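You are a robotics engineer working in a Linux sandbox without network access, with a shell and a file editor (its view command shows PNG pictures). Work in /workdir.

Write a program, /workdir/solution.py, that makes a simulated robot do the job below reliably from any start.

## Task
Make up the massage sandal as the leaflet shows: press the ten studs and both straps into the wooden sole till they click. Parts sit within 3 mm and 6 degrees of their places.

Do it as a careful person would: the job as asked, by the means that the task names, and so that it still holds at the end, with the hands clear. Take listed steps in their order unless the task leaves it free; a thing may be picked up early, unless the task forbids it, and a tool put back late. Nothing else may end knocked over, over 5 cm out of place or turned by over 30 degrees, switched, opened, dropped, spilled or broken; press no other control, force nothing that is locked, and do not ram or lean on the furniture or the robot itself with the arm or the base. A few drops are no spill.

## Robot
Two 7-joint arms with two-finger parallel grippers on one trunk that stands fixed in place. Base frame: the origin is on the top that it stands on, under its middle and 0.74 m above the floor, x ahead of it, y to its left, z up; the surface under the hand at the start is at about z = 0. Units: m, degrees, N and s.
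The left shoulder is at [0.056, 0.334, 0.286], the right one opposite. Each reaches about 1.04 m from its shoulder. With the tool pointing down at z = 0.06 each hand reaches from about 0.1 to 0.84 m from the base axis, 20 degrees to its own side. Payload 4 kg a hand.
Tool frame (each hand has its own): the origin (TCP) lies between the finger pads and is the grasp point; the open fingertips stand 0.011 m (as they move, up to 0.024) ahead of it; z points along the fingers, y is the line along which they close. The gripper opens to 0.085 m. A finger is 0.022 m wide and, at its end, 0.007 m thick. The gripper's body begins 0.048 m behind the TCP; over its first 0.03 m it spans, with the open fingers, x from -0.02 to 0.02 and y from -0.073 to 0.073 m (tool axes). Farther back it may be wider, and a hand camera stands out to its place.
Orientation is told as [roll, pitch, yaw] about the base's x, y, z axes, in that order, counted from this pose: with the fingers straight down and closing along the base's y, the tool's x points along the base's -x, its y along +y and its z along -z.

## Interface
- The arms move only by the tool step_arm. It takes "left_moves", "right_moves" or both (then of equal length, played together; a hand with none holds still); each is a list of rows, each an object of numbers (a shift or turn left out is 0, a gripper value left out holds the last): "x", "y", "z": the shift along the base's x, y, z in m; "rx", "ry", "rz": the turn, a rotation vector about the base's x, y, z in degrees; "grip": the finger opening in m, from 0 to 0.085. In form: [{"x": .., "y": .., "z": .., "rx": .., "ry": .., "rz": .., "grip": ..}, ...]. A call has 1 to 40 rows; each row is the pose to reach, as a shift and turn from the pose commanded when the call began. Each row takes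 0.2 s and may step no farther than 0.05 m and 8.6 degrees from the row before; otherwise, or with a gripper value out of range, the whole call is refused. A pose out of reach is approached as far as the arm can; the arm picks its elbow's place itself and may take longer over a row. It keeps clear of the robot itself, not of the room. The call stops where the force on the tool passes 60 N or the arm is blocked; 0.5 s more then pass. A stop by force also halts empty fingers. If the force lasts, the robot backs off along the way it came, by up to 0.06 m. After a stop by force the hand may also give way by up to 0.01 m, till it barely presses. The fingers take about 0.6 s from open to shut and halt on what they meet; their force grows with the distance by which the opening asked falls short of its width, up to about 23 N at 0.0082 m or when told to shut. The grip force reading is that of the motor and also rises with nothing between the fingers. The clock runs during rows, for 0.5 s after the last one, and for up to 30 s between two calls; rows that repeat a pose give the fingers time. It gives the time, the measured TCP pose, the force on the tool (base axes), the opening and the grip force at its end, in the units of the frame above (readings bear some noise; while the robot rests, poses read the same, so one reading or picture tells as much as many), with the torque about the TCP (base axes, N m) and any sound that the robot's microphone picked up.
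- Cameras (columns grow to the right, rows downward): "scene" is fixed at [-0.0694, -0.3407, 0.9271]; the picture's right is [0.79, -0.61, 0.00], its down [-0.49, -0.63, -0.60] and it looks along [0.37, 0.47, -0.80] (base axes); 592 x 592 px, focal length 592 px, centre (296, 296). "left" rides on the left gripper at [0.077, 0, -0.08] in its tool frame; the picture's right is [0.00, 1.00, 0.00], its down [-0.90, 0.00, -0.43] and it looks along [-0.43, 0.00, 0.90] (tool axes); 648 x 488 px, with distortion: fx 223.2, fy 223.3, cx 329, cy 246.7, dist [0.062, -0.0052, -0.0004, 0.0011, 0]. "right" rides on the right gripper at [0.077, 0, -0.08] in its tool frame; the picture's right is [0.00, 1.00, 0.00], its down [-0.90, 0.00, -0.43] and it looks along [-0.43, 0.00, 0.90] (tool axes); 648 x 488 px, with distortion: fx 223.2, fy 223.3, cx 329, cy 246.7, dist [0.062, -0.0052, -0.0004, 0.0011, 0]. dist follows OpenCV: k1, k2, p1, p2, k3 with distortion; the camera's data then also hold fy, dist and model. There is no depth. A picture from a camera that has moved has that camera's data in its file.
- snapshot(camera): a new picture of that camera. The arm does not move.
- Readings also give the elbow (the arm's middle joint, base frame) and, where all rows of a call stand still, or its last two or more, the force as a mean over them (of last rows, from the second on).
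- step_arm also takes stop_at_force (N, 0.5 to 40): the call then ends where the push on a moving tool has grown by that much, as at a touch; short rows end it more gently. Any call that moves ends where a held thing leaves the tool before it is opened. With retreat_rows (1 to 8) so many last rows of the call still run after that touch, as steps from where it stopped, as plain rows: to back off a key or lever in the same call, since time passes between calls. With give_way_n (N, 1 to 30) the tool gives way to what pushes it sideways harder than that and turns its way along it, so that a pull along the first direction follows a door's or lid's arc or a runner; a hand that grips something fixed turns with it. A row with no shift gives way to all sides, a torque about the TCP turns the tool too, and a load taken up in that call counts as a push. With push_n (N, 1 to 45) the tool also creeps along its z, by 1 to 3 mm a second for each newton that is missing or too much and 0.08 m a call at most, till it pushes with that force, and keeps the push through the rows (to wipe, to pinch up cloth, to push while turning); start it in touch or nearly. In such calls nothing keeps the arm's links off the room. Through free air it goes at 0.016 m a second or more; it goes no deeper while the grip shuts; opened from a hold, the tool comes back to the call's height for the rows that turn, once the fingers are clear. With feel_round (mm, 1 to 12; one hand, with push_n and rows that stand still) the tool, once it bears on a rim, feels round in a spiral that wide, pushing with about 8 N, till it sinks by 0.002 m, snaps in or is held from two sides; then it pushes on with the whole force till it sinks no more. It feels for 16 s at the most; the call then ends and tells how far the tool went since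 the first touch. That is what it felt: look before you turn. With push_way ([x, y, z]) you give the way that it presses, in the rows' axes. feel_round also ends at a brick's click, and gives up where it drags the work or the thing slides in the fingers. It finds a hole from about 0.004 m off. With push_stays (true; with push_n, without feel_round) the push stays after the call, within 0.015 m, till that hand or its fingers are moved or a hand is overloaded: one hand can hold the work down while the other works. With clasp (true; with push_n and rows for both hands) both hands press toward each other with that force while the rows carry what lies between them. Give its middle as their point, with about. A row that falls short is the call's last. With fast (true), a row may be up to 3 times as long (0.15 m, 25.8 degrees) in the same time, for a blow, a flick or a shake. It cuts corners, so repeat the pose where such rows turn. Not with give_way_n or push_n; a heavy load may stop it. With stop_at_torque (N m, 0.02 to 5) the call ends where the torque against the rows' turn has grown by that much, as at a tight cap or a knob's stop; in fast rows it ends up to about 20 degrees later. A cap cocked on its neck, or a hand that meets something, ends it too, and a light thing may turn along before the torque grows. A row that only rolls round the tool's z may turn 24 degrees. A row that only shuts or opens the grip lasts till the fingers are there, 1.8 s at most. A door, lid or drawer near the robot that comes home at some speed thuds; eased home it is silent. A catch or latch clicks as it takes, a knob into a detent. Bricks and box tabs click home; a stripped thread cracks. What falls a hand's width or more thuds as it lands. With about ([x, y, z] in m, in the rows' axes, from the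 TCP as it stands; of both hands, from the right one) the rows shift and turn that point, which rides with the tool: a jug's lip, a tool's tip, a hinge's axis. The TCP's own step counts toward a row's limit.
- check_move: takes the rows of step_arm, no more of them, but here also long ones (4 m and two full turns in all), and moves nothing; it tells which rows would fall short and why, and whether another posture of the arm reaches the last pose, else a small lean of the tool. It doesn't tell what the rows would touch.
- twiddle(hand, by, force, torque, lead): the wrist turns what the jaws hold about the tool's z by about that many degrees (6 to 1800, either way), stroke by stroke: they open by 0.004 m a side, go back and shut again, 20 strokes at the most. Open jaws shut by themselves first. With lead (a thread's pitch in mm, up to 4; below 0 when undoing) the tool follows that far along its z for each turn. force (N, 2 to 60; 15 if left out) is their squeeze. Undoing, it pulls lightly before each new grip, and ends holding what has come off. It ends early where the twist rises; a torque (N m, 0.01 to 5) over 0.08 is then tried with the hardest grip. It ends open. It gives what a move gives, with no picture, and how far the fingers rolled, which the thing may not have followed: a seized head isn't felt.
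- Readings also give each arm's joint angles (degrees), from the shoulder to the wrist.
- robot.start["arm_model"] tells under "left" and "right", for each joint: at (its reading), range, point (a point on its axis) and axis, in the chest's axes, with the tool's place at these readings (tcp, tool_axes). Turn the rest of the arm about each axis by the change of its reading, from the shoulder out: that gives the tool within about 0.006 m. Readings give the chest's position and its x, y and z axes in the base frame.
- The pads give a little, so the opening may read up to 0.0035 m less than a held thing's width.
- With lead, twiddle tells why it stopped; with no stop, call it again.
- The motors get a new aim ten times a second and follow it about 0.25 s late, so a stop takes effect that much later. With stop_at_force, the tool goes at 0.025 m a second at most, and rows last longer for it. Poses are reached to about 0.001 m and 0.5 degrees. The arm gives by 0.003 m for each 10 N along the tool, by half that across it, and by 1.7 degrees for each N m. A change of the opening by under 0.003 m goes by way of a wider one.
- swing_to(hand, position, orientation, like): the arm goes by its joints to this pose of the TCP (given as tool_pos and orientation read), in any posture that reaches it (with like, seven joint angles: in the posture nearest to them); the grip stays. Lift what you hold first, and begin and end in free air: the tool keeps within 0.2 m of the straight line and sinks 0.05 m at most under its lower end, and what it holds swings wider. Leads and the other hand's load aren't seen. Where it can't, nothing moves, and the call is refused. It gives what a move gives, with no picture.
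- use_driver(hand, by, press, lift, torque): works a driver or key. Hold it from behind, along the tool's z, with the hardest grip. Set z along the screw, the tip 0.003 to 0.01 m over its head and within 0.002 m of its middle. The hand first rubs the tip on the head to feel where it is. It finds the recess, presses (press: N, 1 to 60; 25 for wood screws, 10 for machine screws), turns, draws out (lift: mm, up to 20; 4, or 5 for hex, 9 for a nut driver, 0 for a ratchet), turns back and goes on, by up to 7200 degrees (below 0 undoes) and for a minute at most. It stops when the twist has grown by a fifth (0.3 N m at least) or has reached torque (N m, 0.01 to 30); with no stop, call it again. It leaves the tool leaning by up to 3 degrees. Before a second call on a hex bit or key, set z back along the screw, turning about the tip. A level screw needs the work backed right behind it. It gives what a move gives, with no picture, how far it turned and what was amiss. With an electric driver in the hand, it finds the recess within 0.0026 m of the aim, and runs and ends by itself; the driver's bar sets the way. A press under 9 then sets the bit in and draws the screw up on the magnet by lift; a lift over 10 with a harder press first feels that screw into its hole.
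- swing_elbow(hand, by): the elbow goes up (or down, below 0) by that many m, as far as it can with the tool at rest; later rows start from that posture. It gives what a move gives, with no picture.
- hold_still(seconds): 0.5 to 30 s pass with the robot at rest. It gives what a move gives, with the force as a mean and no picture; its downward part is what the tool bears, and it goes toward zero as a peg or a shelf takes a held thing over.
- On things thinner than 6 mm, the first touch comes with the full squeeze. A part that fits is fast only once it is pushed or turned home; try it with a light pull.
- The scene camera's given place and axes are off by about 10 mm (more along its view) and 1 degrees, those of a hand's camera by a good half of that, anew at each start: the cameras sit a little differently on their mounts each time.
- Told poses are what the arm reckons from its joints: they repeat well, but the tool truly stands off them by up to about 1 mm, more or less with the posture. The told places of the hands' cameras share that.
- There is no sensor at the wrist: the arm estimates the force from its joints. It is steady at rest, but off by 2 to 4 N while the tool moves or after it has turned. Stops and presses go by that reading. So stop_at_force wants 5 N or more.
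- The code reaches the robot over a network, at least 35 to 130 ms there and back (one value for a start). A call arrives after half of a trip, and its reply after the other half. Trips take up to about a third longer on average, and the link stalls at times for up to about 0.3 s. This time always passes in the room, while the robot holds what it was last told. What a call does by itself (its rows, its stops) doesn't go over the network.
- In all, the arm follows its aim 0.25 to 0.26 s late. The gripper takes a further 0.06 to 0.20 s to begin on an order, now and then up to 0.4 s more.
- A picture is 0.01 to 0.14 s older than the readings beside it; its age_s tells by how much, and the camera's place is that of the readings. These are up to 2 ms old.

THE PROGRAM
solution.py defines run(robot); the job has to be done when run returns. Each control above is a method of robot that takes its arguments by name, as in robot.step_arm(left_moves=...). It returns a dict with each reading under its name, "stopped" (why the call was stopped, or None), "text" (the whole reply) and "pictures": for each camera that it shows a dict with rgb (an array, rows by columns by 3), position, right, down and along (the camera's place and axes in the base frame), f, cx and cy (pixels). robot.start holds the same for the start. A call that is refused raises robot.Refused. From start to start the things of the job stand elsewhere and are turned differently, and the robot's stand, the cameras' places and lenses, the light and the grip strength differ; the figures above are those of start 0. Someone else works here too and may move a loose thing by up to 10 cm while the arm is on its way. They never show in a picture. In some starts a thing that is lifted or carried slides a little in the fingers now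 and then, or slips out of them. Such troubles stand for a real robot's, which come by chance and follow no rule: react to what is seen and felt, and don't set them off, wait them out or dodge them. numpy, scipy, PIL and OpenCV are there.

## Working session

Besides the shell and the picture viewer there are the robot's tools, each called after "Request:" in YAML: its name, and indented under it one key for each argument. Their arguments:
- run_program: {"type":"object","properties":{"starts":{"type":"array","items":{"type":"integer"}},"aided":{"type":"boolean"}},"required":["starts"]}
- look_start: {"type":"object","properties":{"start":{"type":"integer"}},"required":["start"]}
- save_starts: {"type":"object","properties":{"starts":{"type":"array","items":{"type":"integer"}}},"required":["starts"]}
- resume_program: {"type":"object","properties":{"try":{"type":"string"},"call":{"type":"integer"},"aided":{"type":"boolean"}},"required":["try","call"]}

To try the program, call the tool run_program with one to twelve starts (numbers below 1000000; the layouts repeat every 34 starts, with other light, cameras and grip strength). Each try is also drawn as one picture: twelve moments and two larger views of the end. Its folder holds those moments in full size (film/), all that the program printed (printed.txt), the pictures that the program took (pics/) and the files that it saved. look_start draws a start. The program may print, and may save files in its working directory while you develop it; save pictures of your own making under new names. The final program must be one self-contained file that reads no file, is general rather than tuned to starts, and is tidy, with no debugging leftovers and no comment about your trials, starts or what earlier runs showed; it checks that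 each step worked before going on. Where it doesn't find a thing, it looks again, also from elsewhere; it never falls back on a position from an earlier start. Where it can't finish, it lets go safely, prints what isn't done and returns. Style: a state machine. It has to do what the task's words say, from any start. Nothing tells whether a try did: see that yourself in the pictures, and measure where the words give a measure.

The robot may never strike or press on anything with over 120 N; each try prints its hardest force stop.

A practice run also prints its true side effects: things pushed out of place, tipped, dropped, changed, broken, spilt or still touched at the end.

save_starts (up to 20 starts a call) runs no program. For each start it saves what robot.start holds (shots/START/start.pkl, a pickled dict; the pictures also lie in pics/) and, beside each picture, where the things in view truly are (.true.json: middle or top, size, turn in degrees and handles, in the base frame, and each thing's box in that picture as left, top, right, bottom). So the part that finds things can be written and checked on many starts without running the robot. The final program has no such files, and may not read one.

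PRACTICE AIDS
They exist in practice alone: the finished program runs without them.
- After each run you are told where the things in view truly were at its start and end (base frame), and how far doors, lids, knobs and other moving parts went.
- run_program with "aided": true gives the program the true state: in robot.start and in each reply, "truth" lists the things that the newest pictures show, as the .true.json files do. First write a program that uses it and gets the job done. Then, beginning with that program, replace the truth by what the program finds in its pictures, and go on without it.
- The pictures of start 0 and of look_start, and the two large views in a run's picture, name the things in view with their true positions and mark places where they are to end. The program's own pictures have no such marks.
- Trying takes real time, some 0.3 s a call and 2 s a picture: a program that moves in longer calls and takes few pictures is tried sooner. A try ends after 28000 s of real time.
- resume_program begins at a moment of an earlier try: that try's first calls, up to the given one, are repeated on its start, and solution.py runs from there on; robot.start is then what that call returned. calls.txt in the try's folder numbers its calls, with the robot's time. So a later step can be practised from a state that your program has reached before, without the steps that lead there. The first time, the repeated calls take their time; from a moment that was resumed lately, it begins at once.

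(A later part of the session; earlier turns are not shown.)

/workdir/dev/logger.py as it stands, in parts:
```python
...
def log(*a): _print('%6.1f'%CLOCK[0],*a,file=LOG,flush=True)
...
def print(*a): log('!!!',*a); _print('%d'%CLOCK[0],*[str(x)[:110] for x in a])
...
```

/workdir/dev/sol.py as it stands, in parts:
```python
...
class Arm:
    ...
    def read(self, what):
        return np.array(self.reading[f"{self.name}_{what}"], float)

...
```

Request:
run_program:
  starts: [3,4,10,15,29,31]
  aided: true

```text
start 3: the program ran to its end; ended at 849 s after 356 calls; force stops 0; side effects: none; picture: runs/020_start3/film.png
truly, at the start (base frame, m): wooden sole middle [0.268, 0.13, 0.014], turned -90.0 degrees; red massage stud middle [0.379, 0.091, 0.012], turned 122.0 degrees; blue massage stud middle [0.384, 0.151, 0.012], turned 6.0 degrees; blue massage stud middle [0.346, -0.276, 0.012], turned -26.0 degrees; yellow massage stud middle [0.226, 0.524, 0.014], turned 52.0 degrees; yellow massage stud middle [0.308, -0.245, 0.007], turned 176.0 degrees; red massage stud middle [0.406, 0.423, 0.012], turned 153.0 degrees; red massage stud middle [0.131, 0.092, 0.012], turned -127.0 degrees; blue massage stud middle [0.177, 0.052, 0.012], turned -99.0 degrees; yellow massage stud middle [0.184, -0.268, 0.014], turned 110.0 degrees; blue massage stud middle [0.362, 0.261, 0.012], turned 158.0 degrees; brown instep strap middle [0.127, 0.197, 0.035], turned -86.0 degrees; black toe strap middle [0.275, -0.186, 0.036], turned -94.0 degrees; sandal leaflet middle [0.521, 0.138, 0.133], turned -94.0 degrees; upturned shoe middle [0.428, -0.38, 0.08], turned -90.0 degrees; sandal parts board middle [0.279, -0.128, 0.009], turned -94.0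 degrees
truly, at the end (base frame, m): wooden sole middle [0.268, 0.13, 0.014], turned -90.0 degrees; red massage stud middle [0.246, 0.092, 0.03], turned -99.0 degrees; blue massage stud middle [0.268, 0.061, 0.03], turned -104.0 degrees; blue massage stud middle [0.25, 0.202, 0.03], turned -110.0 degrees; yellow massage stud middle [0.263, 0.17, 0.032], turned -154.0 degrees; yellow massage stud middle [0.287, 0.023, 0.032], turned -152.0 degrees; red massage stud middle [0.288, 0.092, 0.03], turned 165.0 degrees; red massage stud middle [0.267, 0.236, 0.03], turned -114.0 degrees; blue massage stud middle [0.284, 0.202, 0.03], turned 68.0 degrees; yellow massage stud middle [0.263, 0.13, 0.032], turned 2.0 degrees; blue massage stud middle [0.253, 0.028, 0.03], turned -123.0 degrees; brown instep strap middle [0.263, 0.13, 0.053], turned -91.0 degrees; black toe strap middle [0.268, 0.061, 0.046], turned 89.0 degrees
849 The sandal is made up.
rss 432 MB cpu 76

start 4: the program ran to its end; ended at 894 s after 412 calls; force stops 0; side effects: none; picture: runs/020_start4/film.png
truly, at the start (base frame, m): wooden sole middle [0.279, 0.149, 0.014], turned -94.0 degrees; red massage stud middle [0.439, -0.279, 0.012], turned 44.0 degrees; blue massage stud middle [0.174, -0.089, 0.012], turned 80.0 degrees; yellow massage stud middle [0.347, 0.541, 0.014], turned -94.0 degrees; yellow massage stud middle [0.143, -0.019, 0.014], turned -107.0 degrees; red massage stud middle [0.198, 0.522, 0.012], turned 54.0 degrees; yellow massage stud middle [0.103, -0.007, 0.014], turned -159.0 degrees; blue massage stud middle [0.135, 0.052, 0.012], turned 122.0 degrees; brown instep strap middle [0.14, 0.361, 0.035], turned 177.0 degrees; black toe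 strap middle [0.135, -0.236, 0.028], turned -164.0 degrees; upturned shoe middle [0.428, -0.38, 0.08], turned -90.0 degrees; sandal parts board middle [0.273, 0.405, 0.009], turned -90.0 degrees; sandal parts board middle [0.273, -0.145, 0.009], turned -90.0 degrees; sandal leaflet middle [0.551, 0.083, 0.133], turned -85.0 degrees
truly, at the end (base frame, m): wooden sole middle [0.278, 0.149, 0.014], turned -95.0 degrees; red massage stud middle [0.253, 0.113, 0.03], turned -77.0 degrees; blue massage stud middle [0.3, 0.22, 0.03], turned -139.0 degrees; blue massage stud middle [0.256, 0.049, 0.03], turned -177.0 degrees; yellow massage stud middle [0.29, 0.041, 0.032], turned -107.0 degrees; yellow massage stud middle [0.277, 0.189, 0.032], turned -21.0 degrees; red massage stud middle [0.295, 0.11, 0.03], turned 170.0 degrees; red massage stud middle [0.286, 0.255, 0.03], turned -144.0 degrees; blue massage stud middle [0.267, 0.222, 0.03], turned 119.0 degrees; yellow massage stud middle [0.273, 0.15, 0.032], turned -77.0 degrees; brown instep strap middle [0.273, 0.15, 0.053], turned 85.0 degrees; black toe strap middle [0.274, 0.08, 0.046], turned -95.0 degrees; cream tray middle [0.133, 0.885, 0.018], turned -90.0 degrees
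893 The sandal is made up.
rss 431 MB cpu 67

start 10: the program ran to its end; ended at 856 s after 393 calls; force stops 0; side effects: none; picture: runs/020_start10/film.png
truly, at the start (base frame, m): wooden sole middle [0.253, 0.097, 0.014], turned -5.0 degrees; red massage stud middle [0.113, -0.128, 0.012], turned -129.0 degrees; blue massage stud middle [0.068, 0.439, 0.012], turned 145.0 degrees; blue massage stud middle [0.267, -0.006, 0.012], turned 41.0 degrees; yellow massage stud middle [0.392, 0.006, 0.014], turned 124.0 degrees; red massage stud middle [0.186, 0.541, 0.012], turned 111.0 degrees; red massage stud middle [0.401, 0.279, 0.012], turned -82.0 degrees; blue massage stud middle [0.388, 0.221, 0.012], turned 125.0 degrees; yellow massage stud middle [0.411, -0.27, 0.014], turned -95.0 degrees; blue massage stud middle [0.357, 0.538, 0.012], turned 65.0 degrees; brown instep strap middle [0.216, 0.25, 0.035], turned -140.0 degrees; black toe strap middle [0.176, -0.248, 0.028], turned -159.0 degrees; sandal leaflet middle [0.539, 0.045, 0.133], turned -94.0 degrees; sandal parts board middle [0.273, 0.405, 0.009], turned -90.0 degrees; upturned shoe middle [0.428, -0.38, 0.08], turned -90.0 degrees; sandal parts board middle [0.273, -0.133, 0.009], turned -91.0 degrees
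truly, at the end (base frame, m): wooden sole middle [0.252, 0.096, 0.014], turned -5.0 degrees; red massage stud middle [0.292, 0.112, 0.03], turned 124.0 degrees; yellow massage stud middle [0.212, 0.095, 0.032], turned -175.0 degrees; yellow massage stud middle [0.36, 0.106, 0.032], turned -80.0 degrees; red massage stud middle [0.288, 0.071, 0.03], turned -165.0 degrees; yellow massage stud middle [0.252, 0.091, 0.032], turned 167.0 degrees; blue massage stud middle [0.321, 0.091, 0.03], turned -152.0 degrees; brown instep strap middle [0.252, 0.091, 0.053], turned -6.0 degrees; black toe strap middle [0.321, 0.091, 0.046], turned 175.0 degrees
297 INSPECT: the blue part is not where it was seen
856 The sandal is made up.
rss 430 MB cpu 79

start 15: the program ran to its end; ended at 865 s after 422 calls; force stops 0; side effects: none; picture: runs/020_start15/film.png
truly, at the start (base frame, m): wooden sole middle [0.318, 0.18, 0.014], turned -90.0 degrees; red massage stud middle [0.402, 0.202, 0.012], turned 122.0 degrees; blue massage stud middle [0.486, 0.577, 0.012], turned 82.0 degrees; blue massage stud middle [0.406, -0.223, 0.012], turned 155.0 degrees; yellow massage stud middle [0.174, 0.282, 0.014], turned 144.0 degrees; yellow massage stud middle [0.471, -0.158, 0.014], turned -70.0 degrees; red massage stud middle [0.224, 0.606, 0.012], turned -71.0 degrees; red massage stud middle [0.455, 0.461, 0.012], turned 76.0 degrees; blue massage stud middle [0.255, -0.204, 0.012], turned -112.0 degrees; yellow massage stud middle [0.429, -0.093, 0.007], turned 90.0 degrees; blue massage stud middle [0.212, 0.273, 0.012], turned 131.0 degrees; brown instep strap middle [0.13, 0.484, 0.035], turned -137.0 degrees; black toe strap middle [0.155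, 0.059, 0.028], turned 119.0 degrees; sandal parts board middle [0.323, 0.455, 0.009], turned -90.0 degrees; sandal leaflet middle [0.592, 0.232, 0.133], turned -87.0 degrees; sandal parts board middle [0.323, -0.095, 0.009], turned -90.0 degrees
truly, at the end (base frame, m): wooden sole middle [0.318, 0.18, 0.014], turned -90.0 degrees; red massage stud middle [0.296, 0.142, 0.03], turned 140.0 degrees; blue massage stud middle [0.303, 0.078, 0.03], turned 80.0 degrees; yellow massage stud middle [0.313, 0.22, 0.032], turned 82.0 degrees; yellow massage stud middle [0.313, 0.18, 0.032], turned -76.0 degrees; red massage stud middle [0.317, 0.286, 0.03], turned -130.0 degrees; red massage stud middle [0.338, 0.142, 0.03], turned 125.0 degrees; blue massage stud middle [0.3, 0.252, 0.03], turned 168.0 degrees; yellow massage stud middle [0.337, 0.073, 0.032], turned 30.0 degrees; blue massage stud middle [0.334, 0.252, 0.03], turned 71.0 degrees; brown instep strap middle [0.313, 0.18, 0.053], turned 90.0 degrees; black toe strap middle [0.318, 0.111, 0.046], turned 89.0 degrees; sandal parts board middle [0.323, 0.455, 0.009], turned -90.0 degrees
864 The sandal is made up.
rss 439 MB cpu 76

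start 29: the program ran to its end; ended at 896 s after 425 calls; force stops 0; side effects: none; picture: runs/020_start29/film.png
truly, at the start (base frame, m): wooden sole middle [0.301, 0.177, 0.014], turned -89.0 degrees; red massage stud middle [0.177, 0.059, 0.012], turned -109.0 degrees; blue massage stud middle [0.38, 0.347, 0.012], turned -125.0 degrees; blue massage stud middle [0.202, 0.247, 0.012], turned -43.0 degrees; yellow massage stud middle [0.426, 0.307, 0.014], turned 41.0 degrees; yellow massage stud middle [0.431, 0.223, 0.014], turned -64.0 degrees; red massage stud middle [0.28, 0.614, 0.012], turned 113.0 degrees; red massage stud middle [0.136, 0.372, 0.012], turned -109.0 degrees; blue massage stud middle [0.426, -0.02, 0.008], turned -85.0 degrees; yellow massage stud middle [0.497, -0.061, 0.014], turned -6.0 degrees; blue massage stud middle [0.4, 0.074, 0.012], turned 79.0 degrees; brown instep strap middle [0.47, 0.53, 0.035], turned -168.0 degrees; black toe strap middle [0.333, -0.176, 0.035], turned -51.0 degrees; sandal parts board middle [0.323, 0.455, 0.009], turned -90.0 degrees; sandal parts board middle [0.319, -0.092, 0.009], turned -86.0 degrees; sandal leaflet middle [0.588, 0.225, 0.133], turned -95.0 degrees
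truly, at the end (base frame, m): wooden sole middle [0.301, 0.178, 0.014], turned -90.0 degrees; red massage stud middle [0.279, 0.14, 0.03], turned -115.0 degrees; blue massage stud middle [0.283, 0.25, 0.03], turned 162.0 degrees; blue massage stud middle [0.317, 0.25, 0.03], turned -101.0 degrees; yellow massage stud middle [0.32, 0.071, 0.032], turned 165.0 degrees; yellow massage stud middle [0.296, 0.178, 0.032], turned -23.0 degrees; red massage stud middle [0.321, 0.14, 0.03], turned 18.0 degrees; red massage stud middle [0.3, 0.284, 0.03], turned -152.0 degrees; blue massage stud middle [0.286, 0.076, 0.03], turned -96.0 degrees; yellow massage stud middle [0.296, 0.218, 0.032], turned -9.0 degrees; brown instep strap middle [0.296, 0.178, 0.053], turned 89.0 degrees; black toe strap middle [0.301, 0.109, 0.046], turned -91.0 degrees; sandal parts board middle [0.323, 0.455, 0.009], turned -90.0 degrees
541 INSPECT: the yellow part is not where it was seen
896 The sandal is made up.
rss 427 MB cpu 95

start 31: the program ran to its end; ended at 1073 s after 524 calls; force stops 0; side effects: none; picture: runs/020_start31/film.png
truly, at the start (base frame, m): wooden sole middle [0.314, 0.157, 0.014], turned 103.0 degrees; red massage stud middle [0.196, 0.098, 0.012], turned -96.0 degrees; blue massage stud middle [0.164, 0.319, 0.012], turned -54.0 degrees; blue massage stud middle [0.447, -0.058, 0.012], turned 8.0 degrees; yellow massage stud middle [0.439, 0.217, 0.014], turned -122.0 degrees; yellow massage stud middle [0.21, -0.226, 0.007], turned -90.0 degrees; red massage stud middle [0.479, 0.379, 0.012], turned -127.0 degrees; red massage stud middle [0.204, 0.324, 0.012], turned -104.0 degrees; blue massage stud middle [0.444, 0.004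, 0.012], turned -7.0 degrees; yellow massage stud middle [0.486, -0.157, 0.014], turned -150.0 degrees; blue massage stud middle [0.438, 0.115, 0.012], turned -151.0 degrees; brown instep strap middle [0.159, 0.248, 0.035], turned 71.0 degrees; black toe strap middle [0.211, -0.057, 0.028], turned 124.0 degrees; sandal leaflet middle [0.61, 0.188, 0.133], turned -91.0 degrees; sandal parts board middle [0.323, -0.145, 0.009], turned -90.0 degrees; sandal parts board middle [0.324, 0.419, 0.009], turned -90.0 degrees
truly, at the end (base frame, m): wooden sole middle [0.313, 0.158, 0.014], turned 103.0 degrees; red massage stud middle [0.326, 0.2, 0.03], turned -94.0 degrees; blue massage stud middle [0.303, 0.26, 0.03], turned -133.0 degrees; blue massage stud middle [0.315, 0.084, 0.03], turned 93.0 degrees; yellow massage stud middle [0.328, 0.12, 0.032], turned -56.0 degrees; yellow massage stud middle [0.318, 0.159, 0.032], turned -66.0 degrees; red massage stud middle [0.285, 0.19, 0.03], turned 62.0 degrees; red massage stud middle [0.339, 0.055, 0.03], turned -82.0 degrees; blue massage stud middle [0.348, 0.092, 0.03], turned -15.0 degrees; yellow massage stud middle [0.269, 0.257, 0.032], turned 122.0 degrees; blue massage stud middle [0.296, 0.225, 0.03], turned 116.0 degrees; brown instep strap middle [0.318, 0.159, 0.053], turned 103.0 degrees; black toe strap middle [0.296, 0.225, 0.046], turned -77.0 degrees
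300 CARRY: the left arm did not get through: stopped in row 11 (left hand): the held thing left the tool; the comm
1072 The sandal is made up.
rss 442 MB cpu 107
```

```bash
cd /workdir && cat > dev/dig.py <<'EOF'
import sys,re,glob,numpy as np
for d in sorted(glob.glob('/workdir/runs/%s_*'%sys.argv[1]),key=lambda d:int(d.split('start')[1])):
    L=open(d+'/log.txt').read().split('\n'); print('---',d.split('/')[-1]); st=''; part=''; plans=[]; held=[]; seat=[]; lik=[]
    for l in L:
        l=re.sub(' +',' ',l).strip(); t=l.split(' ')[0]
        if ' == ' in l:
            st=l.split()[2]
            if st=='press': print(' ',l)
        if ' part ' in l and st=='inspect' and '!!!' not in l: m=re.search(r'part (\w+) .*?tilt (\d+)',l); part=m.group(1)[:3]+('' if m.group(2)=='0' else '/t'+m.group(2))
        if ' plan ' in l: m=re.search(r'plan (\w)\w+ c(\d+)\.\d w(\d+)/\d+ a(\d+).*? (IN|\[)',l); plans.append('%s:%s%s'%(part,m.group(1),m.group(4))+('' if m.group(5)=='IN' else '(w%s,c%s)>'%(m.group(3),m.group(2))))
        if '!!!' in l and 'made up' not in l or 'REFUSED' in l or 'NONE' in l: print(' ',l[:150])
        m=re.search(r'F (\[.*?\])',l)
        if m and '#' in l:
            F=np.linalg.norm(eval(m.group(1))); s=re.search(r'stopped[^;\']*',l)
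            if (F>9 and st not in('insert','press')) or F>30 or s: print(' ',t,st,l.split(' ')[1],'F',m.group(1),s.group(0)[:70] if s else '')
            s=re.search(r'first touch: (\[.*?\])',l)
            if s and np.hypot(*eval(s.group(1))[:2])>0.0022: print(' ',t,'felt',s.group(1))
        if 'held, in tool' in l: m=re.search(r'(\[.*?\]) \(.*?, (\d+)\)',l); held.append((round(np.linalg.norm(eval(m.group(1))),1),int(m.group(2))))
        if 'likeness' in l: lik.append((float(l.split()[2]),st[:3]))
        if 'None' in l and ' sole ' in l and st not in ('take_stock','calibrate'): print(' ',l,st)
    print('  ',' '.join(plans)); print('   held max',np.max(held,0) if held else None,'lik',sorted(lik)[:3])
EOF
python dev/dig.py 020
```

```text
--- 020_start3
  180.8 insert #64 F [1.0, -1.8, 1.2] stopped in row 3 (right hand): it sank and bears again, or is held fro
  231.8 insert #85 F [-1.0, -0.1, 1.7] stopped in row 3 (left hand): it sank and bears again, or is held from
  263.7 insert #102 F [-0.9, -0.6, 1.5] stopped in row 3 (left hand): it sank and bears again, or is held from
  311.5 insert #121 F [0.2, 0.8, 0.7] stopped in row 3 (right hand): it sank and bears again, or is held fro
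  350.6 insert #139 F [0.2, 0.9, 1.3] stopped in row 3 (right hand): it sank and bears again, or is held fro
  406.1 insert #159 F [1.3, 0.8, 1.4] stopped in row 3 (left hand): it sank and bears again, or is held from
  439.5 insert #177 F [-1.6, -0.1, -0.4] stopped in row 3 (left hand): it sank and bears again, or is held from
  480.0 insert #197 F [-0.9, 1.0, 1.5] stopped in row 3 (left hand): it sank and bears again, or is held from
  541.7 insert #219 F [-1.3, 0.8, -0.2] stopped in row 3 (left hand): it sank and bears again, or is held from
  703.7 insert #301 F [1.1, 0.6, 2.5] stopped in row 3 (left hand): it sank and bears again, or is held from
  752.8 insert #321 F [0.4, -1.4, 2.3] stopped in row 3 (right hand): it sank and bears again, or is held fro
  824.9 insert #347 F [-0.4, -0.4, 0.7] stopped in row 3 (right hand): it sank and bears again, or is held fro
   red:r0 red:l0 red:l0 blu:r0 blu:r15 blu:l0 blu:l0 yel:l15 yel:l15 yel/t90:l90(w14,c30)> yel/t90:l43(w14,c12)> yel:l0 bla:r0 bro:r15
   held max [1.7 0. ] lik [(0.81, 'ins'), (0.82, 'ins'), (0.85, 'app')]
--- 020_start4
  203.6 insert #68 F [0.5, -0.6, 2.1] stopped in row 3 (right hand): it sank and bears again, or is held fro
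  240.6 insert #85 F [0.0, -1.2, 0.8] stopped in row 3 (right hand): it sank and bears again, or is held fro
  284.1 insert #106 F [-2.4, -0.2, 2.1] stopped in row 3 (left hand): it sank and bears again, or is held from
  326.5 insert #125 F [-0.3, -0.7, 2.3] stopped in row 3 (right hand): it sank and bears again, or is held fro
  378.3 insert #148 F [-3.0, -0.3, 0.9] stopped in row 3 (left hand): it sank and bears again, or is held from
  422.5 insert #168 F [0.3, 1.0, 1.1] stopped in row 3 (right hand): it sank and bears again, or is held fro
  458.9 insert #187 F [0.7, 0.8, 0.9] stopped in row 3 (right hand): it sank and bears again, or is held fro
  458.9 felt [-0.0013, -0.002, -0.0095]
  492.2 insert #204 F [0.2, 0.4, 1.2] stopped in row 3 (right hand): it sank and bears again, or is held fro
  528.3 insert #222 F [0.7, -0.1, 0.0] stopped in row 3 (right hand): it sank and bears again, or is held fro
  568.9 insert #242 F [-0.4, -2.1, 0.7] stopped in row 3 (left hand): it sank and bears again, or is held from
  739.7 insert #324 F [0.9, -1.3, 0.2] stopped in row 3 (left hand): it sank and bears again, or is held from
  874.2 insert #403 F [-0.6, 2.0, 0.2] stopped in row 3 (left hand): it sank and bears again, or is held from
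   red:r15 red:r15 red:l15 blu:r0 blu:l15 blu:r0 blu:r15 yel:r0 yel:r15 yel:l0 bla:l45(w8,c14)> bla/t90:l64(w5,c16)> bla/t4:l0 bro:l50(w5,c13)> bro/t90:l45(w8,c11)> bro:l0
   held max [1.6 2. ] lik [(0.82, 'app'), (0.86, 'ins'), (0.88, 'app')]
--- 020_start10
  18.9 survey #7 F [6.5, -6.1, -3.3] 
  28.8 survey #11 F [4.8, -7.3, -2.7] 
  144.1 inspect #52 F [3.7, -7.5, -4.3] 
  173.1 insert #67 F [-1.0, -1.2, 1.1] stopped in row 3 (left hand): it sank and bears again, or is held from
  201.6 insert #84 F [1.7, 0.0, 2.7] stopped in row 3 (left hand): it sank and bears again, or is held from
  250.7 insert #104 F [-1.1, -1.1, 4.5] stopped in row 3 (right hand): it sank and bears again, or is held fro
  279.7 insert #123 F [0.2, -0.5, 0.6] stopped in row 3 (right hand): it sank and bears again, or is held fro
  297.8 !!! INSPECT: the blue part is not where it was seen
  445.3 inspect #198 F [-4.3, 7.6, 3.4] 
  475.9 insert #211 F [-1.0, 0.1, -1.4] stopped in row 3 (left hand): it sank and bears again, or is held from
  511.0 insert #229 F [1.6, -0.9, 0.6] stopped in row 3 (left hand): it sank and bears again, or is held from
  545.4 insert #248 F [-2.0, -0.6, -0.6] stopped in row 3 (left hand): it sank and bears again, or is held from
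  595.4 insert #269 F [-0.5, 0.7, 3.6] stopped in row 3 (right hand): it sank and bears again, or is held fro
  637.4 insert #288 F [1.1, -1.3, -1.3] stopped in row 3 (right hand): it sank and bears again, or is held fro
  667.1 insert #305 F [-0.4, -2.7, 1.3] stopped in row 3 (right hand): it sank and bears again, or is held fro
  773.1 insert #358 F [-0.1, -2.0, 0.9] stopped in row 3 (left hand): it sank and bears again, or is held from
  831.6 insert #382 F [-0.2, 0.7, 1.5] stopped in row 3 (right hand): it sank and bears again, or is held fro
   red:l15 red:l0 red:r15 blu:r0 blu/t90:l43(w16,c14)> blu:l30 blu:l0 blu:l0 yel:r15 yel:r0 yel:r0 bla:l45(w8,c14)> bla:l0 bro:r0
   held max [2.1 1. ] lik [(0.46, 'ins'), (0.76, 'ins'), (0.82, 'ins')]
--- 020_start15
  178.8 insert #66 F [0.3, -1.9, 1.1] stopped in row 3 (left hand): it sank and bears again, or is held from
  205.6 insert #83 F [-0.4, -0.2, 2.6] stopped in row 3 (left hand): it sank and bears again, or is held from
  248.2 insert #103 F [0.1, 0.9, 2.3] stopped in row 3 (left hand): it sank and bears again, or is held from
  293.5 insert #125 F [0.3, 0.8, 1.1] stopped in row 3 (right hand): it sank and bears again, or is held fro
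  335.2 insert #144 F [-0.5, 0.1, 0.5] stopped in row 3 (right hand): it sank and bears again, or is held fro
  490.6 insert #226 F [0.5, -0.5, 0.7] stopped in row 3 (left hand): it sank and bears again, or is held from
  533.4 insert #248 F [0.2, 0.2, 0.6] stopped in row 3 (left hand): it sank and bears again, or is held from
  564.3 insert #265 F [1.5, -2.6, 1.6] stopped in row 3 (left hand): it sank and bears again, or is held from
  659.5 insert #315 F [0.6, 0.4, 1.1] stopped in row 3 (right hand): it sank and bears again, or is held fro
  739.5 insert #364 F [-0.9, 0.7, 1.5] stopped in row 3 (right hand): it sank and bears again, or is held fro
  787.0 insert #387 F [0.3, -1.3, 2.8] stopped in row 3 (left hand): it sank and bears again, or is held from
  842.6 insert #411 F [-1.0, -1.6, 2.9] stopped in row 3 (left hand): it sank and bears again, or is held from
   red:l0 red:l0 red:l0 blu:r0 blu:r15 blu/t180:l135(w16,c32)> blu/t90:l43(w16,c12)> blu:l0 blu:l0 yel:l30 yel/t90:r90(w14,c28)> yel:r0 yel/t90:r43(w14,c12)> yel:r0 bla:l0 bro:l30
   held max [1.2 1. ] lik [(0.79, 'app'), (0.82, 'ins'), (0.85, 'app')]
--- 020_start29
  178.4 insert #65 F [0.1, -1.0, 1.1] stopped in row 3 (left hand): it sank and bears again, or is held from
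  220.2 insert #84 F [2.3, -0.2, 0.6] stopped in row 3 (right hand): it sank and bears again, or is held fro
  256.7 insert #102 F [0.4, 0.0, 0.3] stopped in row 3 (left hand): it sank and bears again, or is held from
  299.8 insert #124 F [0.0, 0.1, -0.3] stopped in row 3 (right hand): it sank and bears again, or is held fro
  407.2 insert #176 F [-1.1, 1.1, 1.9] stopped in row 3 (left hand): it sank and bears again, or is held from
  492.9 insert #227 F [0.7, -0.9, 2.6] stopped in row 3 (left hand): it sank and bears again, or is held from
  532.5 insert #248 F [1.0, -1.0, 1.1] stopped in row 3 (left hand): it sank and bears again, or is held from
  541.9 !!! INSPECT: the yellow part is not where it was seen
  648.3 insert #298 F [-2.4, 0.6, 1.1] stopped in row 3 (right hand): it sank and bears again, or is held fro
  748.2 insert #352 F [-0.7, 2.3, -0.3] stopped in row 3 (left hand): it sank and bears again, or is held from
  786.4 insert #372 F [-0.2, -1.5, 1.5] stopped in row 3 (left hand): it sank and bears again, or is held from
  830.3 insert #393 F [0.5, -0.1, -0.3] stopped in row 3 (right hand): it sank and bears again, or is held fro
  830.3 felt [-0.0028, -0.0005, -0.003]
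  876.9 insert #416 F [-1.0, -0.5, 0.8] stopped in row 3 (left hand): it sank and bears again, or is held from
   red:l40 red:r0 red:l0 blu:r0 blu/t90:l90(w16,c28)> blu:l15 blu/t90:l43(w16,c13)> blu:l0 blu:l0 yel:r0 yel/t90:l43(w14,c15)> yel:l0 yel:l0 bla/t10:r0 bro:l0
   held max [2.9 4. ] lik [(0.0, 'ins'), (0.82, 'app'), (0.89, 'app')]
--- 020_start31
  180.6 insert #67 F [-0.3, -1.0, -0.1] stopped in row 3 (left hand): it sank and bears again, or is held from
  220.7 insert #85 F [0.7, 1.4, 2.0] stopped in row 3 (right hand): it sank and bears again, or is held fro
  267.8 insert #107 F [-1.4, -0.3, 1.2] stopped in row 3 (left hand): it sank and bears again, or is held from
  300.5 carry #122 F [-0.9, 2.0, 0.0] stopped in row 11 (left hand): the held thing left the tool
  300.5 !!! CARRY: the left arm did not get through: stopped in row 11 (left hand): the held thing left the tool; the commanded pose is now the measured
  403.2 insert #163 F [0.1, 1.6, 1.1] stopped in row 3 (right hand): it sank and bears again, or is held fro
  403.2 felt [-0.0002, -0.0023, -0.0094]
  429.0 insert #180 F [0.3, 0.9, 2.5] stopped in row 3 (right hand): it sank and bears again, or is held fro
  470.0 insert #199 F [-0.2, 1.0, 2.1] stopped in row 3 (left hand): it sank and bears again, or is held from
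  671.1 insert #317 F [-2.1, -1.2, 1.7] stopped in row 3 (left hand): it sank and bears again, or is held from
  703.1 insert #336 F [-2.5, -1.3, 1.8] stopped in row 3 (left hand): it sank and bears again, or is held from
  868.6 insert #420 F [-0.9, 0.4, 2.8] stopped in row 3 (left hand): it sank and bears again, or is held from
  906.4 insert #438 F [0.8, -0.4, 0.3] stopped in row 3 (right hand): it sank and bears again, or is held fro
  952.6 insert #459 F [-0.4, 1.4, 1.0] stopped in row 3 (right hand): it sank and bears again, or is held fro
  952.6 felt [0.0028, 0.0004, -0.0098]
  1052.9 insert #515 F [-0.4, -0.5, 1.2] stopped in row 3 (left hand): it sank and bears again, or is held from
   red:l30 red:r0 red:l0 blu:l30 blu:r0 blu:r0 blu:l0 bro:l30(w36,c12)> blu/t90:l130(w16,c32)> blu/t90:l43(w16,c13)> blu:l0 yel:l0 yel/t90:l90(w14,c29)> yel/t90:l43(w14,c13)> yel:l0 yel:r0 bla:r0 bro/t90:l45(w8,c12)> bro:l0
   held max [2.5 1. ] lik [(0.85, 'ins'), (0.86, 'ins'), (0.87, 'app')]
```

Request:
run_program:
  starts: [46,47,50,51,52,62,67]
  aided: true

```text
start 46: the program ran to its end; ended at 934 s after 398 calls; force stops 0; side effects: none; picture: runs/021_start46/film.png
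truly, at the start (base frame, m): wooden sole middle [0.318, 0.18, 0.014], turned -90.0 degrees; red massage stud middle [0.229, 0.132, 0.012], turned 38.0 degrees; blue massage stud middle [0.308, 0.573, 0.012], turned -13.0 degrees; blue massage stud middle [0.153, 0.025, 0.012], turned -135.0 degrees; yellow massage stud middle [0.239, 0.235, 0.014], turned 57.0 degrees; yellow massage stud middle [0.19, 0.174, 0.014], turned -97.0 degrees; red massage stud middle [0.426, 0.487, 0.012], turned 78.0 degrees; red massage stud middle [0.311, 0.356, 0.02], turned 23.0 degrees; blue massage stud middle [0.371, -0.213, 0.012], turned 137.0 degrees; yellow massage stud middle [0.438, -0.168, 0.007], turned 85.0 degrees; blue massage stud middle [0.224, 0.194, 0.012], turned -66.0 degrees; black toe strap middle [0.193, -0.122, 0.028], turned 167.0 degrees; sandal parts board middle [0.334, -0.082, 0.009], turned -94.0 degrees; sandal parts board middle [0.323, 0.455, 0.009], turned -90.0 degrees; sandal leaflet middle [0.593, 0.089, 0.133], turned -95.0 degrees; upturned shoe middle [0.478, -0.33, 0.08], turned -90.0 degrees
truly, at the end (base frame, m): wooden sole middle [0.318, 0.181, 0.014], turned -90.0 degrees; red massage stud middle [0.296, 0.143, 0.03], turned 28.0 degrees; blue massage stud middle [0.304, 0.079, 0.03], turned -65.0 degrees; yellow massage stud middle [0.313, 0.221, 0.032], turned -31.0 degrees; yellow massage stud middle [0.313, 0.181, 0.032], turned 159.0 degrees; red massage stud middle [0.338, 0.142, 0.03], turned -4.0 degrees; red massage stud middle [0.318, 0.287, 0.03], turned 5.0 degrees; blue massage stud middle [0.3, 0.253, 0.03], turned 101.0 degrees; yellow massage stud middle [0.338, 0.073, 0.032], turned 52.0 degrees; blue massage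 stud middle [0.334, 0.252, 0.03], turned 173.0 degrees; brown instep strap middle [0.313, 0.181, 0.053], turned 90.0 degrees; black toe strap middle [0.319, 0.112, 0.046], turned -90.0 degrees; cream tray middle [0.183, 0.935, 0.018], turned -90.0 degrees; sandal parts board middle [0.323, 0.455, 0.009], turned -90.0 degrees
237 INSPECT: the red part is not where it was seen
933 The sandal is made up.
rss 431 MB cpu 92

start 47: the program ran to its end; ended at 630 s after 311 calls; force stops 0; side effects: none; picture: runs/021_start47/film.png
truly, at the start (base frame, m): wooden sole middle [0.318, 0.18, 0.014], turned -90.0 degrees; red massage stud middle [0.432, 0.074, 0.012], turned -81.0 degrees; blue massage stud middle [0.428, 0.265, 0.012], turned -17.0 degrees; blue massage stud middle [0.494, -0.058, 0.012], turned -161.0 degrees; yellow massage stud middle [0.218, 0.168, 0.014], turned -153.0 degrees; yellow massage stud middle [0.209, -0.072, 0.014], turned 108.0 degrees; red massage stud middle [0.398, 0.338, 0.012], turned 24.0 degrees; red massage stud middle [0.434, 0.159, 0.012], turned 36.0 degrees; blue massage stud middle [0.143, 0.042, 0.012], turned 50.0 degrees; yellow massage stud middle [0.168, -0.087, 0.014], turned -15.0 degrees; blue massage stud middle [0.225, 0.59, 0.012], turned -173.0 degrees; brown instep strap middle [0.155, 0.312, 0.035], turned -22.0 degrees; black toe strap middle [0.346, -0.173, 0.036], turned -89.0 degrees; sandal leaflet middle [0.606, 0.247, 0.133], turned -97.0 degrees; sandal parts board middle [0.345, -0.115, 0.009], turned -89.0 degrees; upturned shoe middle [0.478, -0.33, 0.08], turned -90.0 degrees
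truly, at the end (base frame, m): wooden sole middle [0.315, 0.181, 0.014], turned -89.0 degrees; red massage stud middle [0.336, 0.144, 0.03], turned -10.0 degrees; blue massage stud middle [0.318, 0.112, 0.03], turned 50.0 degrees; blue massage stud middle [0.303, 0.079, 0.03], turned -167.0 degrees; yellow massage stud middle [0.31, 0.181, 0.032], turned 144.0 degrees; yellow massage stud middle [0.337, 0.075, 0.032], turned 92.0 degrees; red massage stud middle [0.312, 0.287, 0.03], turned -70.0 degrees; red massage stud middle [0.294, 0.143, 0.03], turned 66.0 degrees; blue massage stud middle [0.33, 0.254, 0.03], turned -39.0 degrees; yellow massage stud middle [0.31, 0.221, 0.032], turned 58.0 degrees; blue massage stud middle [0.296, 0.253, 0.03], turned 6.0 degrees; brown instep strap middle [0.31, 0.181, 0.053], turned -88.0 degrees; black toe strap middle [0.318, 0.112, 0.046], turned -88.0 degrees; cream tray middle [0.183, 0.935, 0.018], turned -90.0 degrees; sandal parts board middle [0.323, 0.455, 0.009], turned -90.0 degrees
629 The sandal is made up.
rss 433 MB cpu 55

start 50: the program ran to its end; ended at 703 s after 323 calls; force stops 0; side effects: none; picture: runs/021_start50/film.png
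truly, at the start (base frame, m): wooden sole middle [0.309, 0.176, 0.014], turned -90.0 degrees; red massage stud middle [0.418, -0.005, 0.019], turned 140.0 degrees; blue massage stud middle [0.194, 0.405, 0.012], turned -155.0 degrees; blue massage stud middle [0.228, -0.149, 0.02], turned 112.0 degrees; yellow massage stud middle [0.424, 0.52, 0.014], turned 35.0 degrees; yellow massage stud middle [0.526, -0.059, 0.014], turned 96.0 degrees; red massage stud middle [0.295, 0.59, 0.012], turned 69.0 degrees; red massage stud middle [0.209, 0.207, 0.012], turned 157.0 degrees; blue massage stud middle [0.194, -0.137, 0.012], turned 9.0 degrees; yellow massage stud middle [0.399, 0.059, 0.014], turned -98.0 degrees; blue massage stud middle [0.207, 0.338, 0.012], turned -104.0 degrees; brown instep strap middle [0.174, 0.51, 0.018], turned 117.0 degrees; black toe strap middle [0.384, -0.192, 0.028], turned 113.0 degrees; sandal parts board middle [0.323, -0.095, 0.009], turned -90.0 degrees; sandal leaflet middle [0.57, 0.205, 0.133], turned -91.0 degrees; sandal parts board middle [0.323, 0.455, 0.009], turned -90.0 degrees
truly, at the end (base frame, m): wooden sole middle [0.31, 0.176, 0.014], turned -90.0 degrees; red massage stud middle [0.288, 0.138, 0.03], turned -85.0 degrees; blue massage stud middle [0.292, 0.248, 0.03], turned 171.0 degrees; blue massage stud middle [0.296, 0.074, 0.03], turned -48.0 degrees; yellow massage stud middle [0.305, 0.216, 0.032], turned -44.0 degrees; yellow massage stud middle [0.33, 0.069, 0.032], turned 131.0 degrees; red massage stud middle [0.33, 0.138, 0.03], turned 45.0 degrees; red massage stud middle [0.308, 0.282, 0.03], turned -77.0 degrees; yellow massage stud middle [0.305, 0.176, 0.032], turned -153.0 degrees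; blue massage stud middle [0.326, 0.248, 0.03], turned 160.0 degrees; brown instep strap middle [0.305, 0.176, 0.053], turned 91.0 degrees; black toe strap middle [0.311, 0.107, 0.046], turned 90.0 degrees; sandal parts board middle [0.323, 0.455, 0.009], turned -90.0 degrees
702 The sandal is made up.
rss 433 MB cpu 55

start 51: the program ran to its end; ended at 1834 s after 775 calls; force stops 0; side effects: none; picture: runs/021_start51/film.png
truly, at the start (base frame, m): wooden sole middle [0.318, 0.18, 0.014], turned -90.0 degrees; red massage stud middle [0.129, 0.128, 0.012], turned -19.0 degrees; blue massage stud middle [0.479, 0.408, 0.012], turned -77.0 degrees; blue massage stud middle [0.233, 0.244, 0.012], turned 103.0 degrees; yellow massage stud middle [0.222, 0.378, 0.014], turned 32.0 degrees; yellow massage stud middle [0.399, 0.159, 0.014], turned -75.0 degrees; red massage stud middle [0.337, 0.607, 0.012], turned 87.0 degrees; red massage stud middle [0.222, 0.497, 0.012], turned -99.0 degrees; blue massage stud middle [0.423, -0.084, 0.02], turned 63.0 degrees; yellow massage stud middle [0.397, 0.215, 0.014], turned 158.0 degrees; blue massage stud middle [0.439, 0.173, 0.012], turned -7.0 degrees; brown instep strap middle [0.435, 0.29, 0.035], turned -24.0 degrees; black toe strap middle [0.336, -0.224, 0.013], turned 108.0 degrees; sandal parts board middle [0.323, -0.095, 0.009], turned -102.0 degrees; sandal leaflet middle [0.601, 0.14, 0.133], turned -91.0 degrees; sandal parts board middle [0.323, 0.455, 0.009], turned -90.0 degrees
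truly, at the end (base frame, m): wooden sole middle [0.319, 0.18, 0.014], turned -90.0 degrees; red massage stud middle [0.318, 0.286, 0.03], turned 12.0 degrees; blue massage stud middle [0.32, 0.111, 0.03], turned -79.0 degrees; blue massage stud middle [0.335, 0.252, 0.03], turned -26.0 degrees; yellow massage stud middle [0.314, 0.22, 0.032], turned -59.0 degrees; red massage stud middle [0.339, 0.142, 0.03], turned 85.0 degrees; red massage stud middle [0.297, 0.142, 0.03], turned -120.0 degrees; blue massage stud middle [0.301, 0.252, 0.03], turned 117.0 degrees; yellow massage stud middle [0.314, 0.18, 0.032], turned -170.0 degrees; brown instep strap middle [0.435, 0.29, 0.035], turned -24.0 degrees; black toe strap middle [0.336, -0.224, 0.013], turned 108.0 degrees; sandal parts board middle [0.323, 0.455, 0.009], turned -90.0 degrees; cream tray middle [0.183, 0.935, 0.018], turned -90.0 degrees
368 PICK: the blue part is not in the fingers as it should be
836 MAKE_PLAN: no grasp reaches the black part
930 MAKE_PLAN: no grasp reaches the black part
1021 MAKE_PLAN: no grasp reaches the black part
1115 MAKE_PLAN: no grasp reaches the black part
1205 MAKE_PLAN: no grasp reaches the black part
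1295 MAKE_PLAN: no grasp reaches the black part
1389 MAKE_PLAN: no grasp reaches the black part
1481 MAKE_PLAN: no grasp reaches the black part
1578 MAKE_PLAN: no grasp reaches the black part
1676 MAKE_PLAN: no grasp reaches the black part
1776 MAKE_PLAN: no grasp reaches the black part
DEV CUTOFF
1833 Not done: these parts are not pressed in: black, brown.
rss 589 MB cpu 266

start 52: the program ran to its end; ended at 918 s after 439 calls; force stops 0; side effects: none; picture: runs/021_start52/film.png
truly, at the start (base frame, m): wooden sole middle [0.324, 0.196, 0.014], turned -90.0 degrees; red massage stud middle [0.469, -0.158, 0.012], turned 7.0 degrees; blue massage stud middle [0.23, 0.363, 0.02], turned 112.0 degrees; blue massage stud middle [0.192, -0.148, 0.012], turned 151.0 degrees; yellow massage stud middle [0.238, 0.093, 0.014], turned -131.0 degrees; yellow massage stud middle [0.445, -0.054, 0.014], turned 78.0 degrees; red massage stud middle [0.197, 0.52, 0.012], turned 142.0 degrees; red massage stud middle [0.235, 0.259, 0.012], turned 18.0 degrees; blue massage stud middle [0.407, 0.249, 0.012], turned -152.0 degrees; yellow massage stud middle [0.206, 0.014, 0.014], turned 129.0 degrees; blue massage stud middle [0.196, 0.472, 0.012], turned 53.0 degrees; brown instep strap middle [0.331, 0.64, 0.035], turned 126.0 degrees; black toe strap middle [0.463, -0.219, 0.028], turned 88.0 degrees; sandal parts board middle [0.323, -0.095, 0.009], turned -90.0 degrees; sandal parts board middle [0.323, 0.455, 0.009], turned -90.0 degrees; sandal leaflet middle [0.589, 0.082, 0.133], turned -92.0 degrees
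truly, at the end (base frame, m): wooden sole middle [0.323, 0.196, 0.014], turned -90.0 degrees; red massage stud middle [0.301, 0.158, 0.03], turned -45.0 degrees; blue massage stud middle [0.339, 0.268, 0.03], turned -5.0 degrees; blue massage stud middle [0.309, 0.094, 0.03], turned -1.0 degrees; yellow massage stud middle [0.318, 0.236, 0.032], turned 62.0 degrees; yellow massage stud middle [0.343, 0.089, 0.032], turned -64.0 degrees; red massage stud middle [0.343, 0.158, 0.03], turned -174.0 degrees; red massage stud middle [0.323, 0.302, 0.03], turned -35.0 degrees; yellow massage stud middle [0.318, 0.196, 0.032], turned -152.0 degrees; blue massage stud middle [0.305, 0.268, 0.03], turned 18.0 degrees; brown instep strap middle [0.318, 0.196, 0.053], turned 90.0 degrees; black toe strap middle [0.324, 0.127, 0.046], turned -90.0 degrees; sandal parts board middle [0.323, 0.455, 0.009], turned -90.0 degrees
196 PICK: the red part is not in the fingers as it should be
917 The sandal is made up.
rss 432 MB cpu 86

start 62: the program ran to its end; ended at 739 s after 362 calls; force stops 0; side effects: none; picture: runs/021_start62/film.png
truly, at the start (base frame, m): wooden sole middle [0.324, 0.178, 0.014], turned -90.0 degrees; red massage stud middle [0.23, -0.199, 0.012], turned 83.0 degrees; blue massage stud middle [0.218, 0.066, 0.012], turned -55.0 degrees; blue massage stud middle [0.305, 0.009, 0.012], turned 94.0 degrees; yellow massage stud middle [0.405, 0.144, 0.014], turned -147.0 degrees; yellow massage stud middle [0.222, 0.227, 0.014], turned 151.0 degrees; red massage stud middle [0.445, 0.203, 0.012], turned -153.0 degrees; red massage stud middle [0.223, 0.289, 0.012], turned 31.0 degrees; blue massage stud middle [0.435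, -0.152, 0.008], turned -83.0 degrees; yellow massage stud middle [0.182, 0.028, 0.014], turned -161.0 degrees; blue massage stud middle [0.157, 0.451, 0.012], turned -79.0 degrees; brown instep strap middle [0.245, 0.619, 0.035], turned -89.0 degrees; black toe strap middle [0.44, 0.019, 0.028], turned 178.0 degrees; sandal parts board middle [0.323, -0.095, 0.009], turned -90.0 degrees; upturned shoe middle [0.478, -0.33, 0.08], turned -90.0 degrees; sandal leaflet middle [0.597, 0.227, 0.133], turned -82.0 degrees
truly, at the end (base frame, m): wooden sole middle [0.324, 0.177, 0.014], turned -90.0 degrees; red massage stud middle [0.302, 0.139, 0.03], turned 172.0 degrees; blue massage stud middle [0.306, 0.249, 0.03], turned -14.0 degrees; yellow massage stud middle [0.344, 0.07, 0.032], turned -118.0 degrees; yellow massage stud middle [0.319, 0.177, 0.032], turned 171.0 degrees; red massage stud middle [0.344, 0.139, 0.03], turned -93.0 degrees; red massage stud middle [0.323, 0.283, 0.03], turned -169.0 degrees; blue massage stud middle [0.31, 0.075, 0.03], turned -103.0 degrees; yellow massage stud middle [0.319, 0.217, 0.032], turned 140.0 degrees; blue massage stud middle [0.34, 0.249, 0.03], turned 130.0 degrees; brown instep strap middle [0.319, 0.177, 0.053], turned -90.0 degrees; black toe strap middle [0.325, 0.108, 0.046], turned 90.0 degrees; sandal parts board middle [0.329, 0.466, 0.009], turned -85.0 degrees
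739 The sandal is made up.
rss 416 MB cpu 77

start 67: the program ran to its end; ended at 676 s after 321 calls; force stops 0; side effects: none; picture: runs/021_start67/film.png
truly, at the start (base frame, m): wooden sole middle [0.322, 0.184, 0.014], turned -96.0 degrees; red massage stud middle [0.211, 0.204, 0.012], turned 162.0 degrees; blue massage stud middle [0.183, 0.163, 0.012], turned -136.0 degrees; blue massage stud middle [0.226, 0.045, 0.012], turned -76.0 degrees; yellow massage stud middle [0.431, 0.296, 0.014], turned 95.0 degrees; yellow massage stud middle [0.447, 0.05, 0.014], turned -166.0 degrees; red massage stud middle [0.192, 0.522, 0.012], turned 147.0 degrees; red massage stud middle [0.157, 0.309, 0.012], turned 58.0 degrees; blue massage stud middle [0.195, -0.047, 0.012], turned -24.0 degrees; yellow massage stud middle [0.399, 0.056, 0.007], turned 0.0 degrees; blue massage stud middle [0.437, 0.356, 0.012], turned 63.0 degrees; brown instep strap middle [0.478, 0.461, 0.035], turned -113.0 degrees; black toe strap middle [0.437, -0.045, 0.028], turned 1.0 degrees; sandal parts board middle [0.323, 0.455, 0.009], turned -90.0 degrees; sandal parts board middle [0.323, -0.095, 0.009], turned -90.0 degrees; sandal leaflet middle [0.617, 0.194, 0.133], turned -85.0 degrees
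truly, at the end (base frame, m): wooden sole middle [0.322, 0.183, 0.014], turned -96.0 degrees; red massage stud middle [0.297, 0.147, 0.03], turned -135.0 degrees; blue massage stud middle [0.346, 0.253, 0.03], turned -15.0 degrees; yellow massage stud middle [0.322, 0.223, 0.032], turned -18.0 degrees; yellow massage stud middle [0.331, 0.074, 0.032], turned -149.0 degrees; red massage stud middle [0.338, 0.143, 0.03], turned 179.0 degrees; red massage stud middle [0.333, 0.288, 0.03], turned 51.0 degrees; blue massage stud middle [0.312, 0.256, 0.03], turned 4.0 degrees; yellow massage stud middle [0.317, 0.183, 0.032], turned 58.0 degrees; blue massage stud middle [0.298, 0.083, 0.03], turned 112.0 degrees; brown instep strap middle [0.317, 0.183, 0.053], turned -96.0 degrees; black toe strap middle [0.316, 0.114, 0.046], turned 84.0 degrees; sandal parts board middle [0.323, 0.455, 0.009], turned -90.0 degrees
676 The sandal is made up.
rss 421 MB cpu 52
```

```bash
cd /workdir && sed -i "s/s=re.search(r'stopped\[^;\\\\'\]\*',l)/s='it sank' not in l and re.search(r'stopped[^;\\\\']*',l)/" dev/dig.py && python dev/dig.py 021 | uniq -f1 | cut -c1-260; grep -E '== make_plan' runs/021_start51/log.txt | tail -11 | head -1; grep ' boards ' runs/021_start51/log.txt | tail -1 | cut -c1-700
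```

```text
--- 021_start46
  237.6 !!! INSPECT: the red part is not where it was seen
   red:l15 red:r0 red/t55:l30 blu:r0 blu:r0 blu:r0 blu:l0 yel:r0 yel/t90:l90(w14,c28)> yel:r0 yel/t90:l35(w14,c11)> yel:l0 bla:l0 bro:l30
   held max [1.2 3. ] lik [(0.26, 'ins'), (0.84, 'ins'), (0.86, 'ins')]
--- 021_start47
   red:l0 red:l0 red:l0 blu:l0 blu:l0 blu:l0 blu:r0 yel:l0 yel:r0 yel:r0 bla:r0 bro:l40(w5,c13)> bro:l0
   held max [2.4 1. ] lik [(0.86, 'ins'), (0.86, 'ins'), (0.86, 'ins')]
--- 021_start50
   red:r0 red/t8:l0 red:l0 blu:l30 blu:l30 blu:l0 blu:l0 yel:l0 yel/t3:l0 yel/t3:r0 bla:r0 bro/t90:l45(w8,c11)> bro:l0
   held max [ 2.2 10. ] lik [(0.73, 'app'), (0.82, 'ins'), (0.83, 'ins')]
--- 021_start51
  368.7 !!! PICK: the blue part is not in the fingers as it should be
  369.7 recover #154 F [-0.6, -0.7, 0.0] stopped in row 1 (left hand): the held thing left the tool
  836.7 !!! MAKE_PLAN: no grasp reaches the black part
  1833.6 !!! Not done: these parts are not pressed in: black, brown.
   red:l15 red:l15 red:l0 blu:r0 blu:r0 blu:l0 blu/t154:r154(w18,c44)> blu/t180:l135(w16,c32)> blu:l0 blu/t90:l43(w16,c12)> blu:l0 yel:l30 yel:l0 yel:l0
   held max [1.8 7. ] lik [(0.77, 'app'), (0.8, 'ins'), (0.8, 'ins')]
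--- 021_start52
  196.4 !!! PICK: the red part is not in the fingers as it should be
   red:l15 red:l15 red:r0 red/t55:l90(w20,c28)> red/t90:l35(w20,c11)> red:l0 blu:l30 blu:l15 blu:l0 blu:l0 yel:l0 yel:l0 yel:r0 bla:r48(w5,c16)> bla:r0 bro:l0
   held max [2.1 3. ] lik [(0.84, 'app'), (0.85, 'app'), (0.86, 'ins')]
--- 021_start62
   red:r0 red:l0 red:l0 blu:l30 blu:l0 blu:l15 blu/t90:r90(w16,c28)> blu/t90:r35(w16,c13)> blu:r0 yel:r0 yel:r0 yel:l0 bla:l0 bro:l0
   held max [1.6 2. ] lik [(0.81, 'ins'), (0.85, 'app'), (0.86, 'ins')]
--- 021_start67
  104.1 calibrate #40 F [8.2, 4.7, 1.3] 
  366.6 inspect #155 F [10.2, 4.0, 0.9] 
   red:l30 red:r0 red:l15 blu:r0 blu:r0 blu:l0 blu:l0 yel:l0 yel/t90:l43(w14,c17)> yel:r0 yel/t2:r0 bla:r0 bro:l0
   held max [1.5 2. ] lik [(0.87, 'app'), (0.88, 'app'), (0.88, 'app')]
 836.7 == make_plan m112 10
1734.3    boards [[321.5, -93.4, 9.0], [324.0, 454.5, 9.0]] tall [([580.7, 141.3, 133.0], [430.0, 313.0, 14.0]), ([600.7, 141.1, 2.0], [420.0, 194.0, 4.0]), ([641.7, 140.7, 65.0], [420.0, 112.0, 130.0]), ([478.0, -330.0, 7.5], [126.0, 262.0, 15.0]), ([478.0, -330.0, 81.0], [92.0, 252.0, 162.0]), ([724.0, 32.0, 7.5], [60.9, 60.9, 15.0]), ([724.0, 32.0, 81.0], [26.9, 50.9, 162.0]), ([903.0, 100.0, 600.0], [300.0, 2600.0, 1200.0]), ([326.5, 1090.5, 22.5], [853.0, 619.0, 45.0]), ([326.5, 1165.5, 60.0], [853.0, 469.0, 120.0])] cpu 19.5
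```

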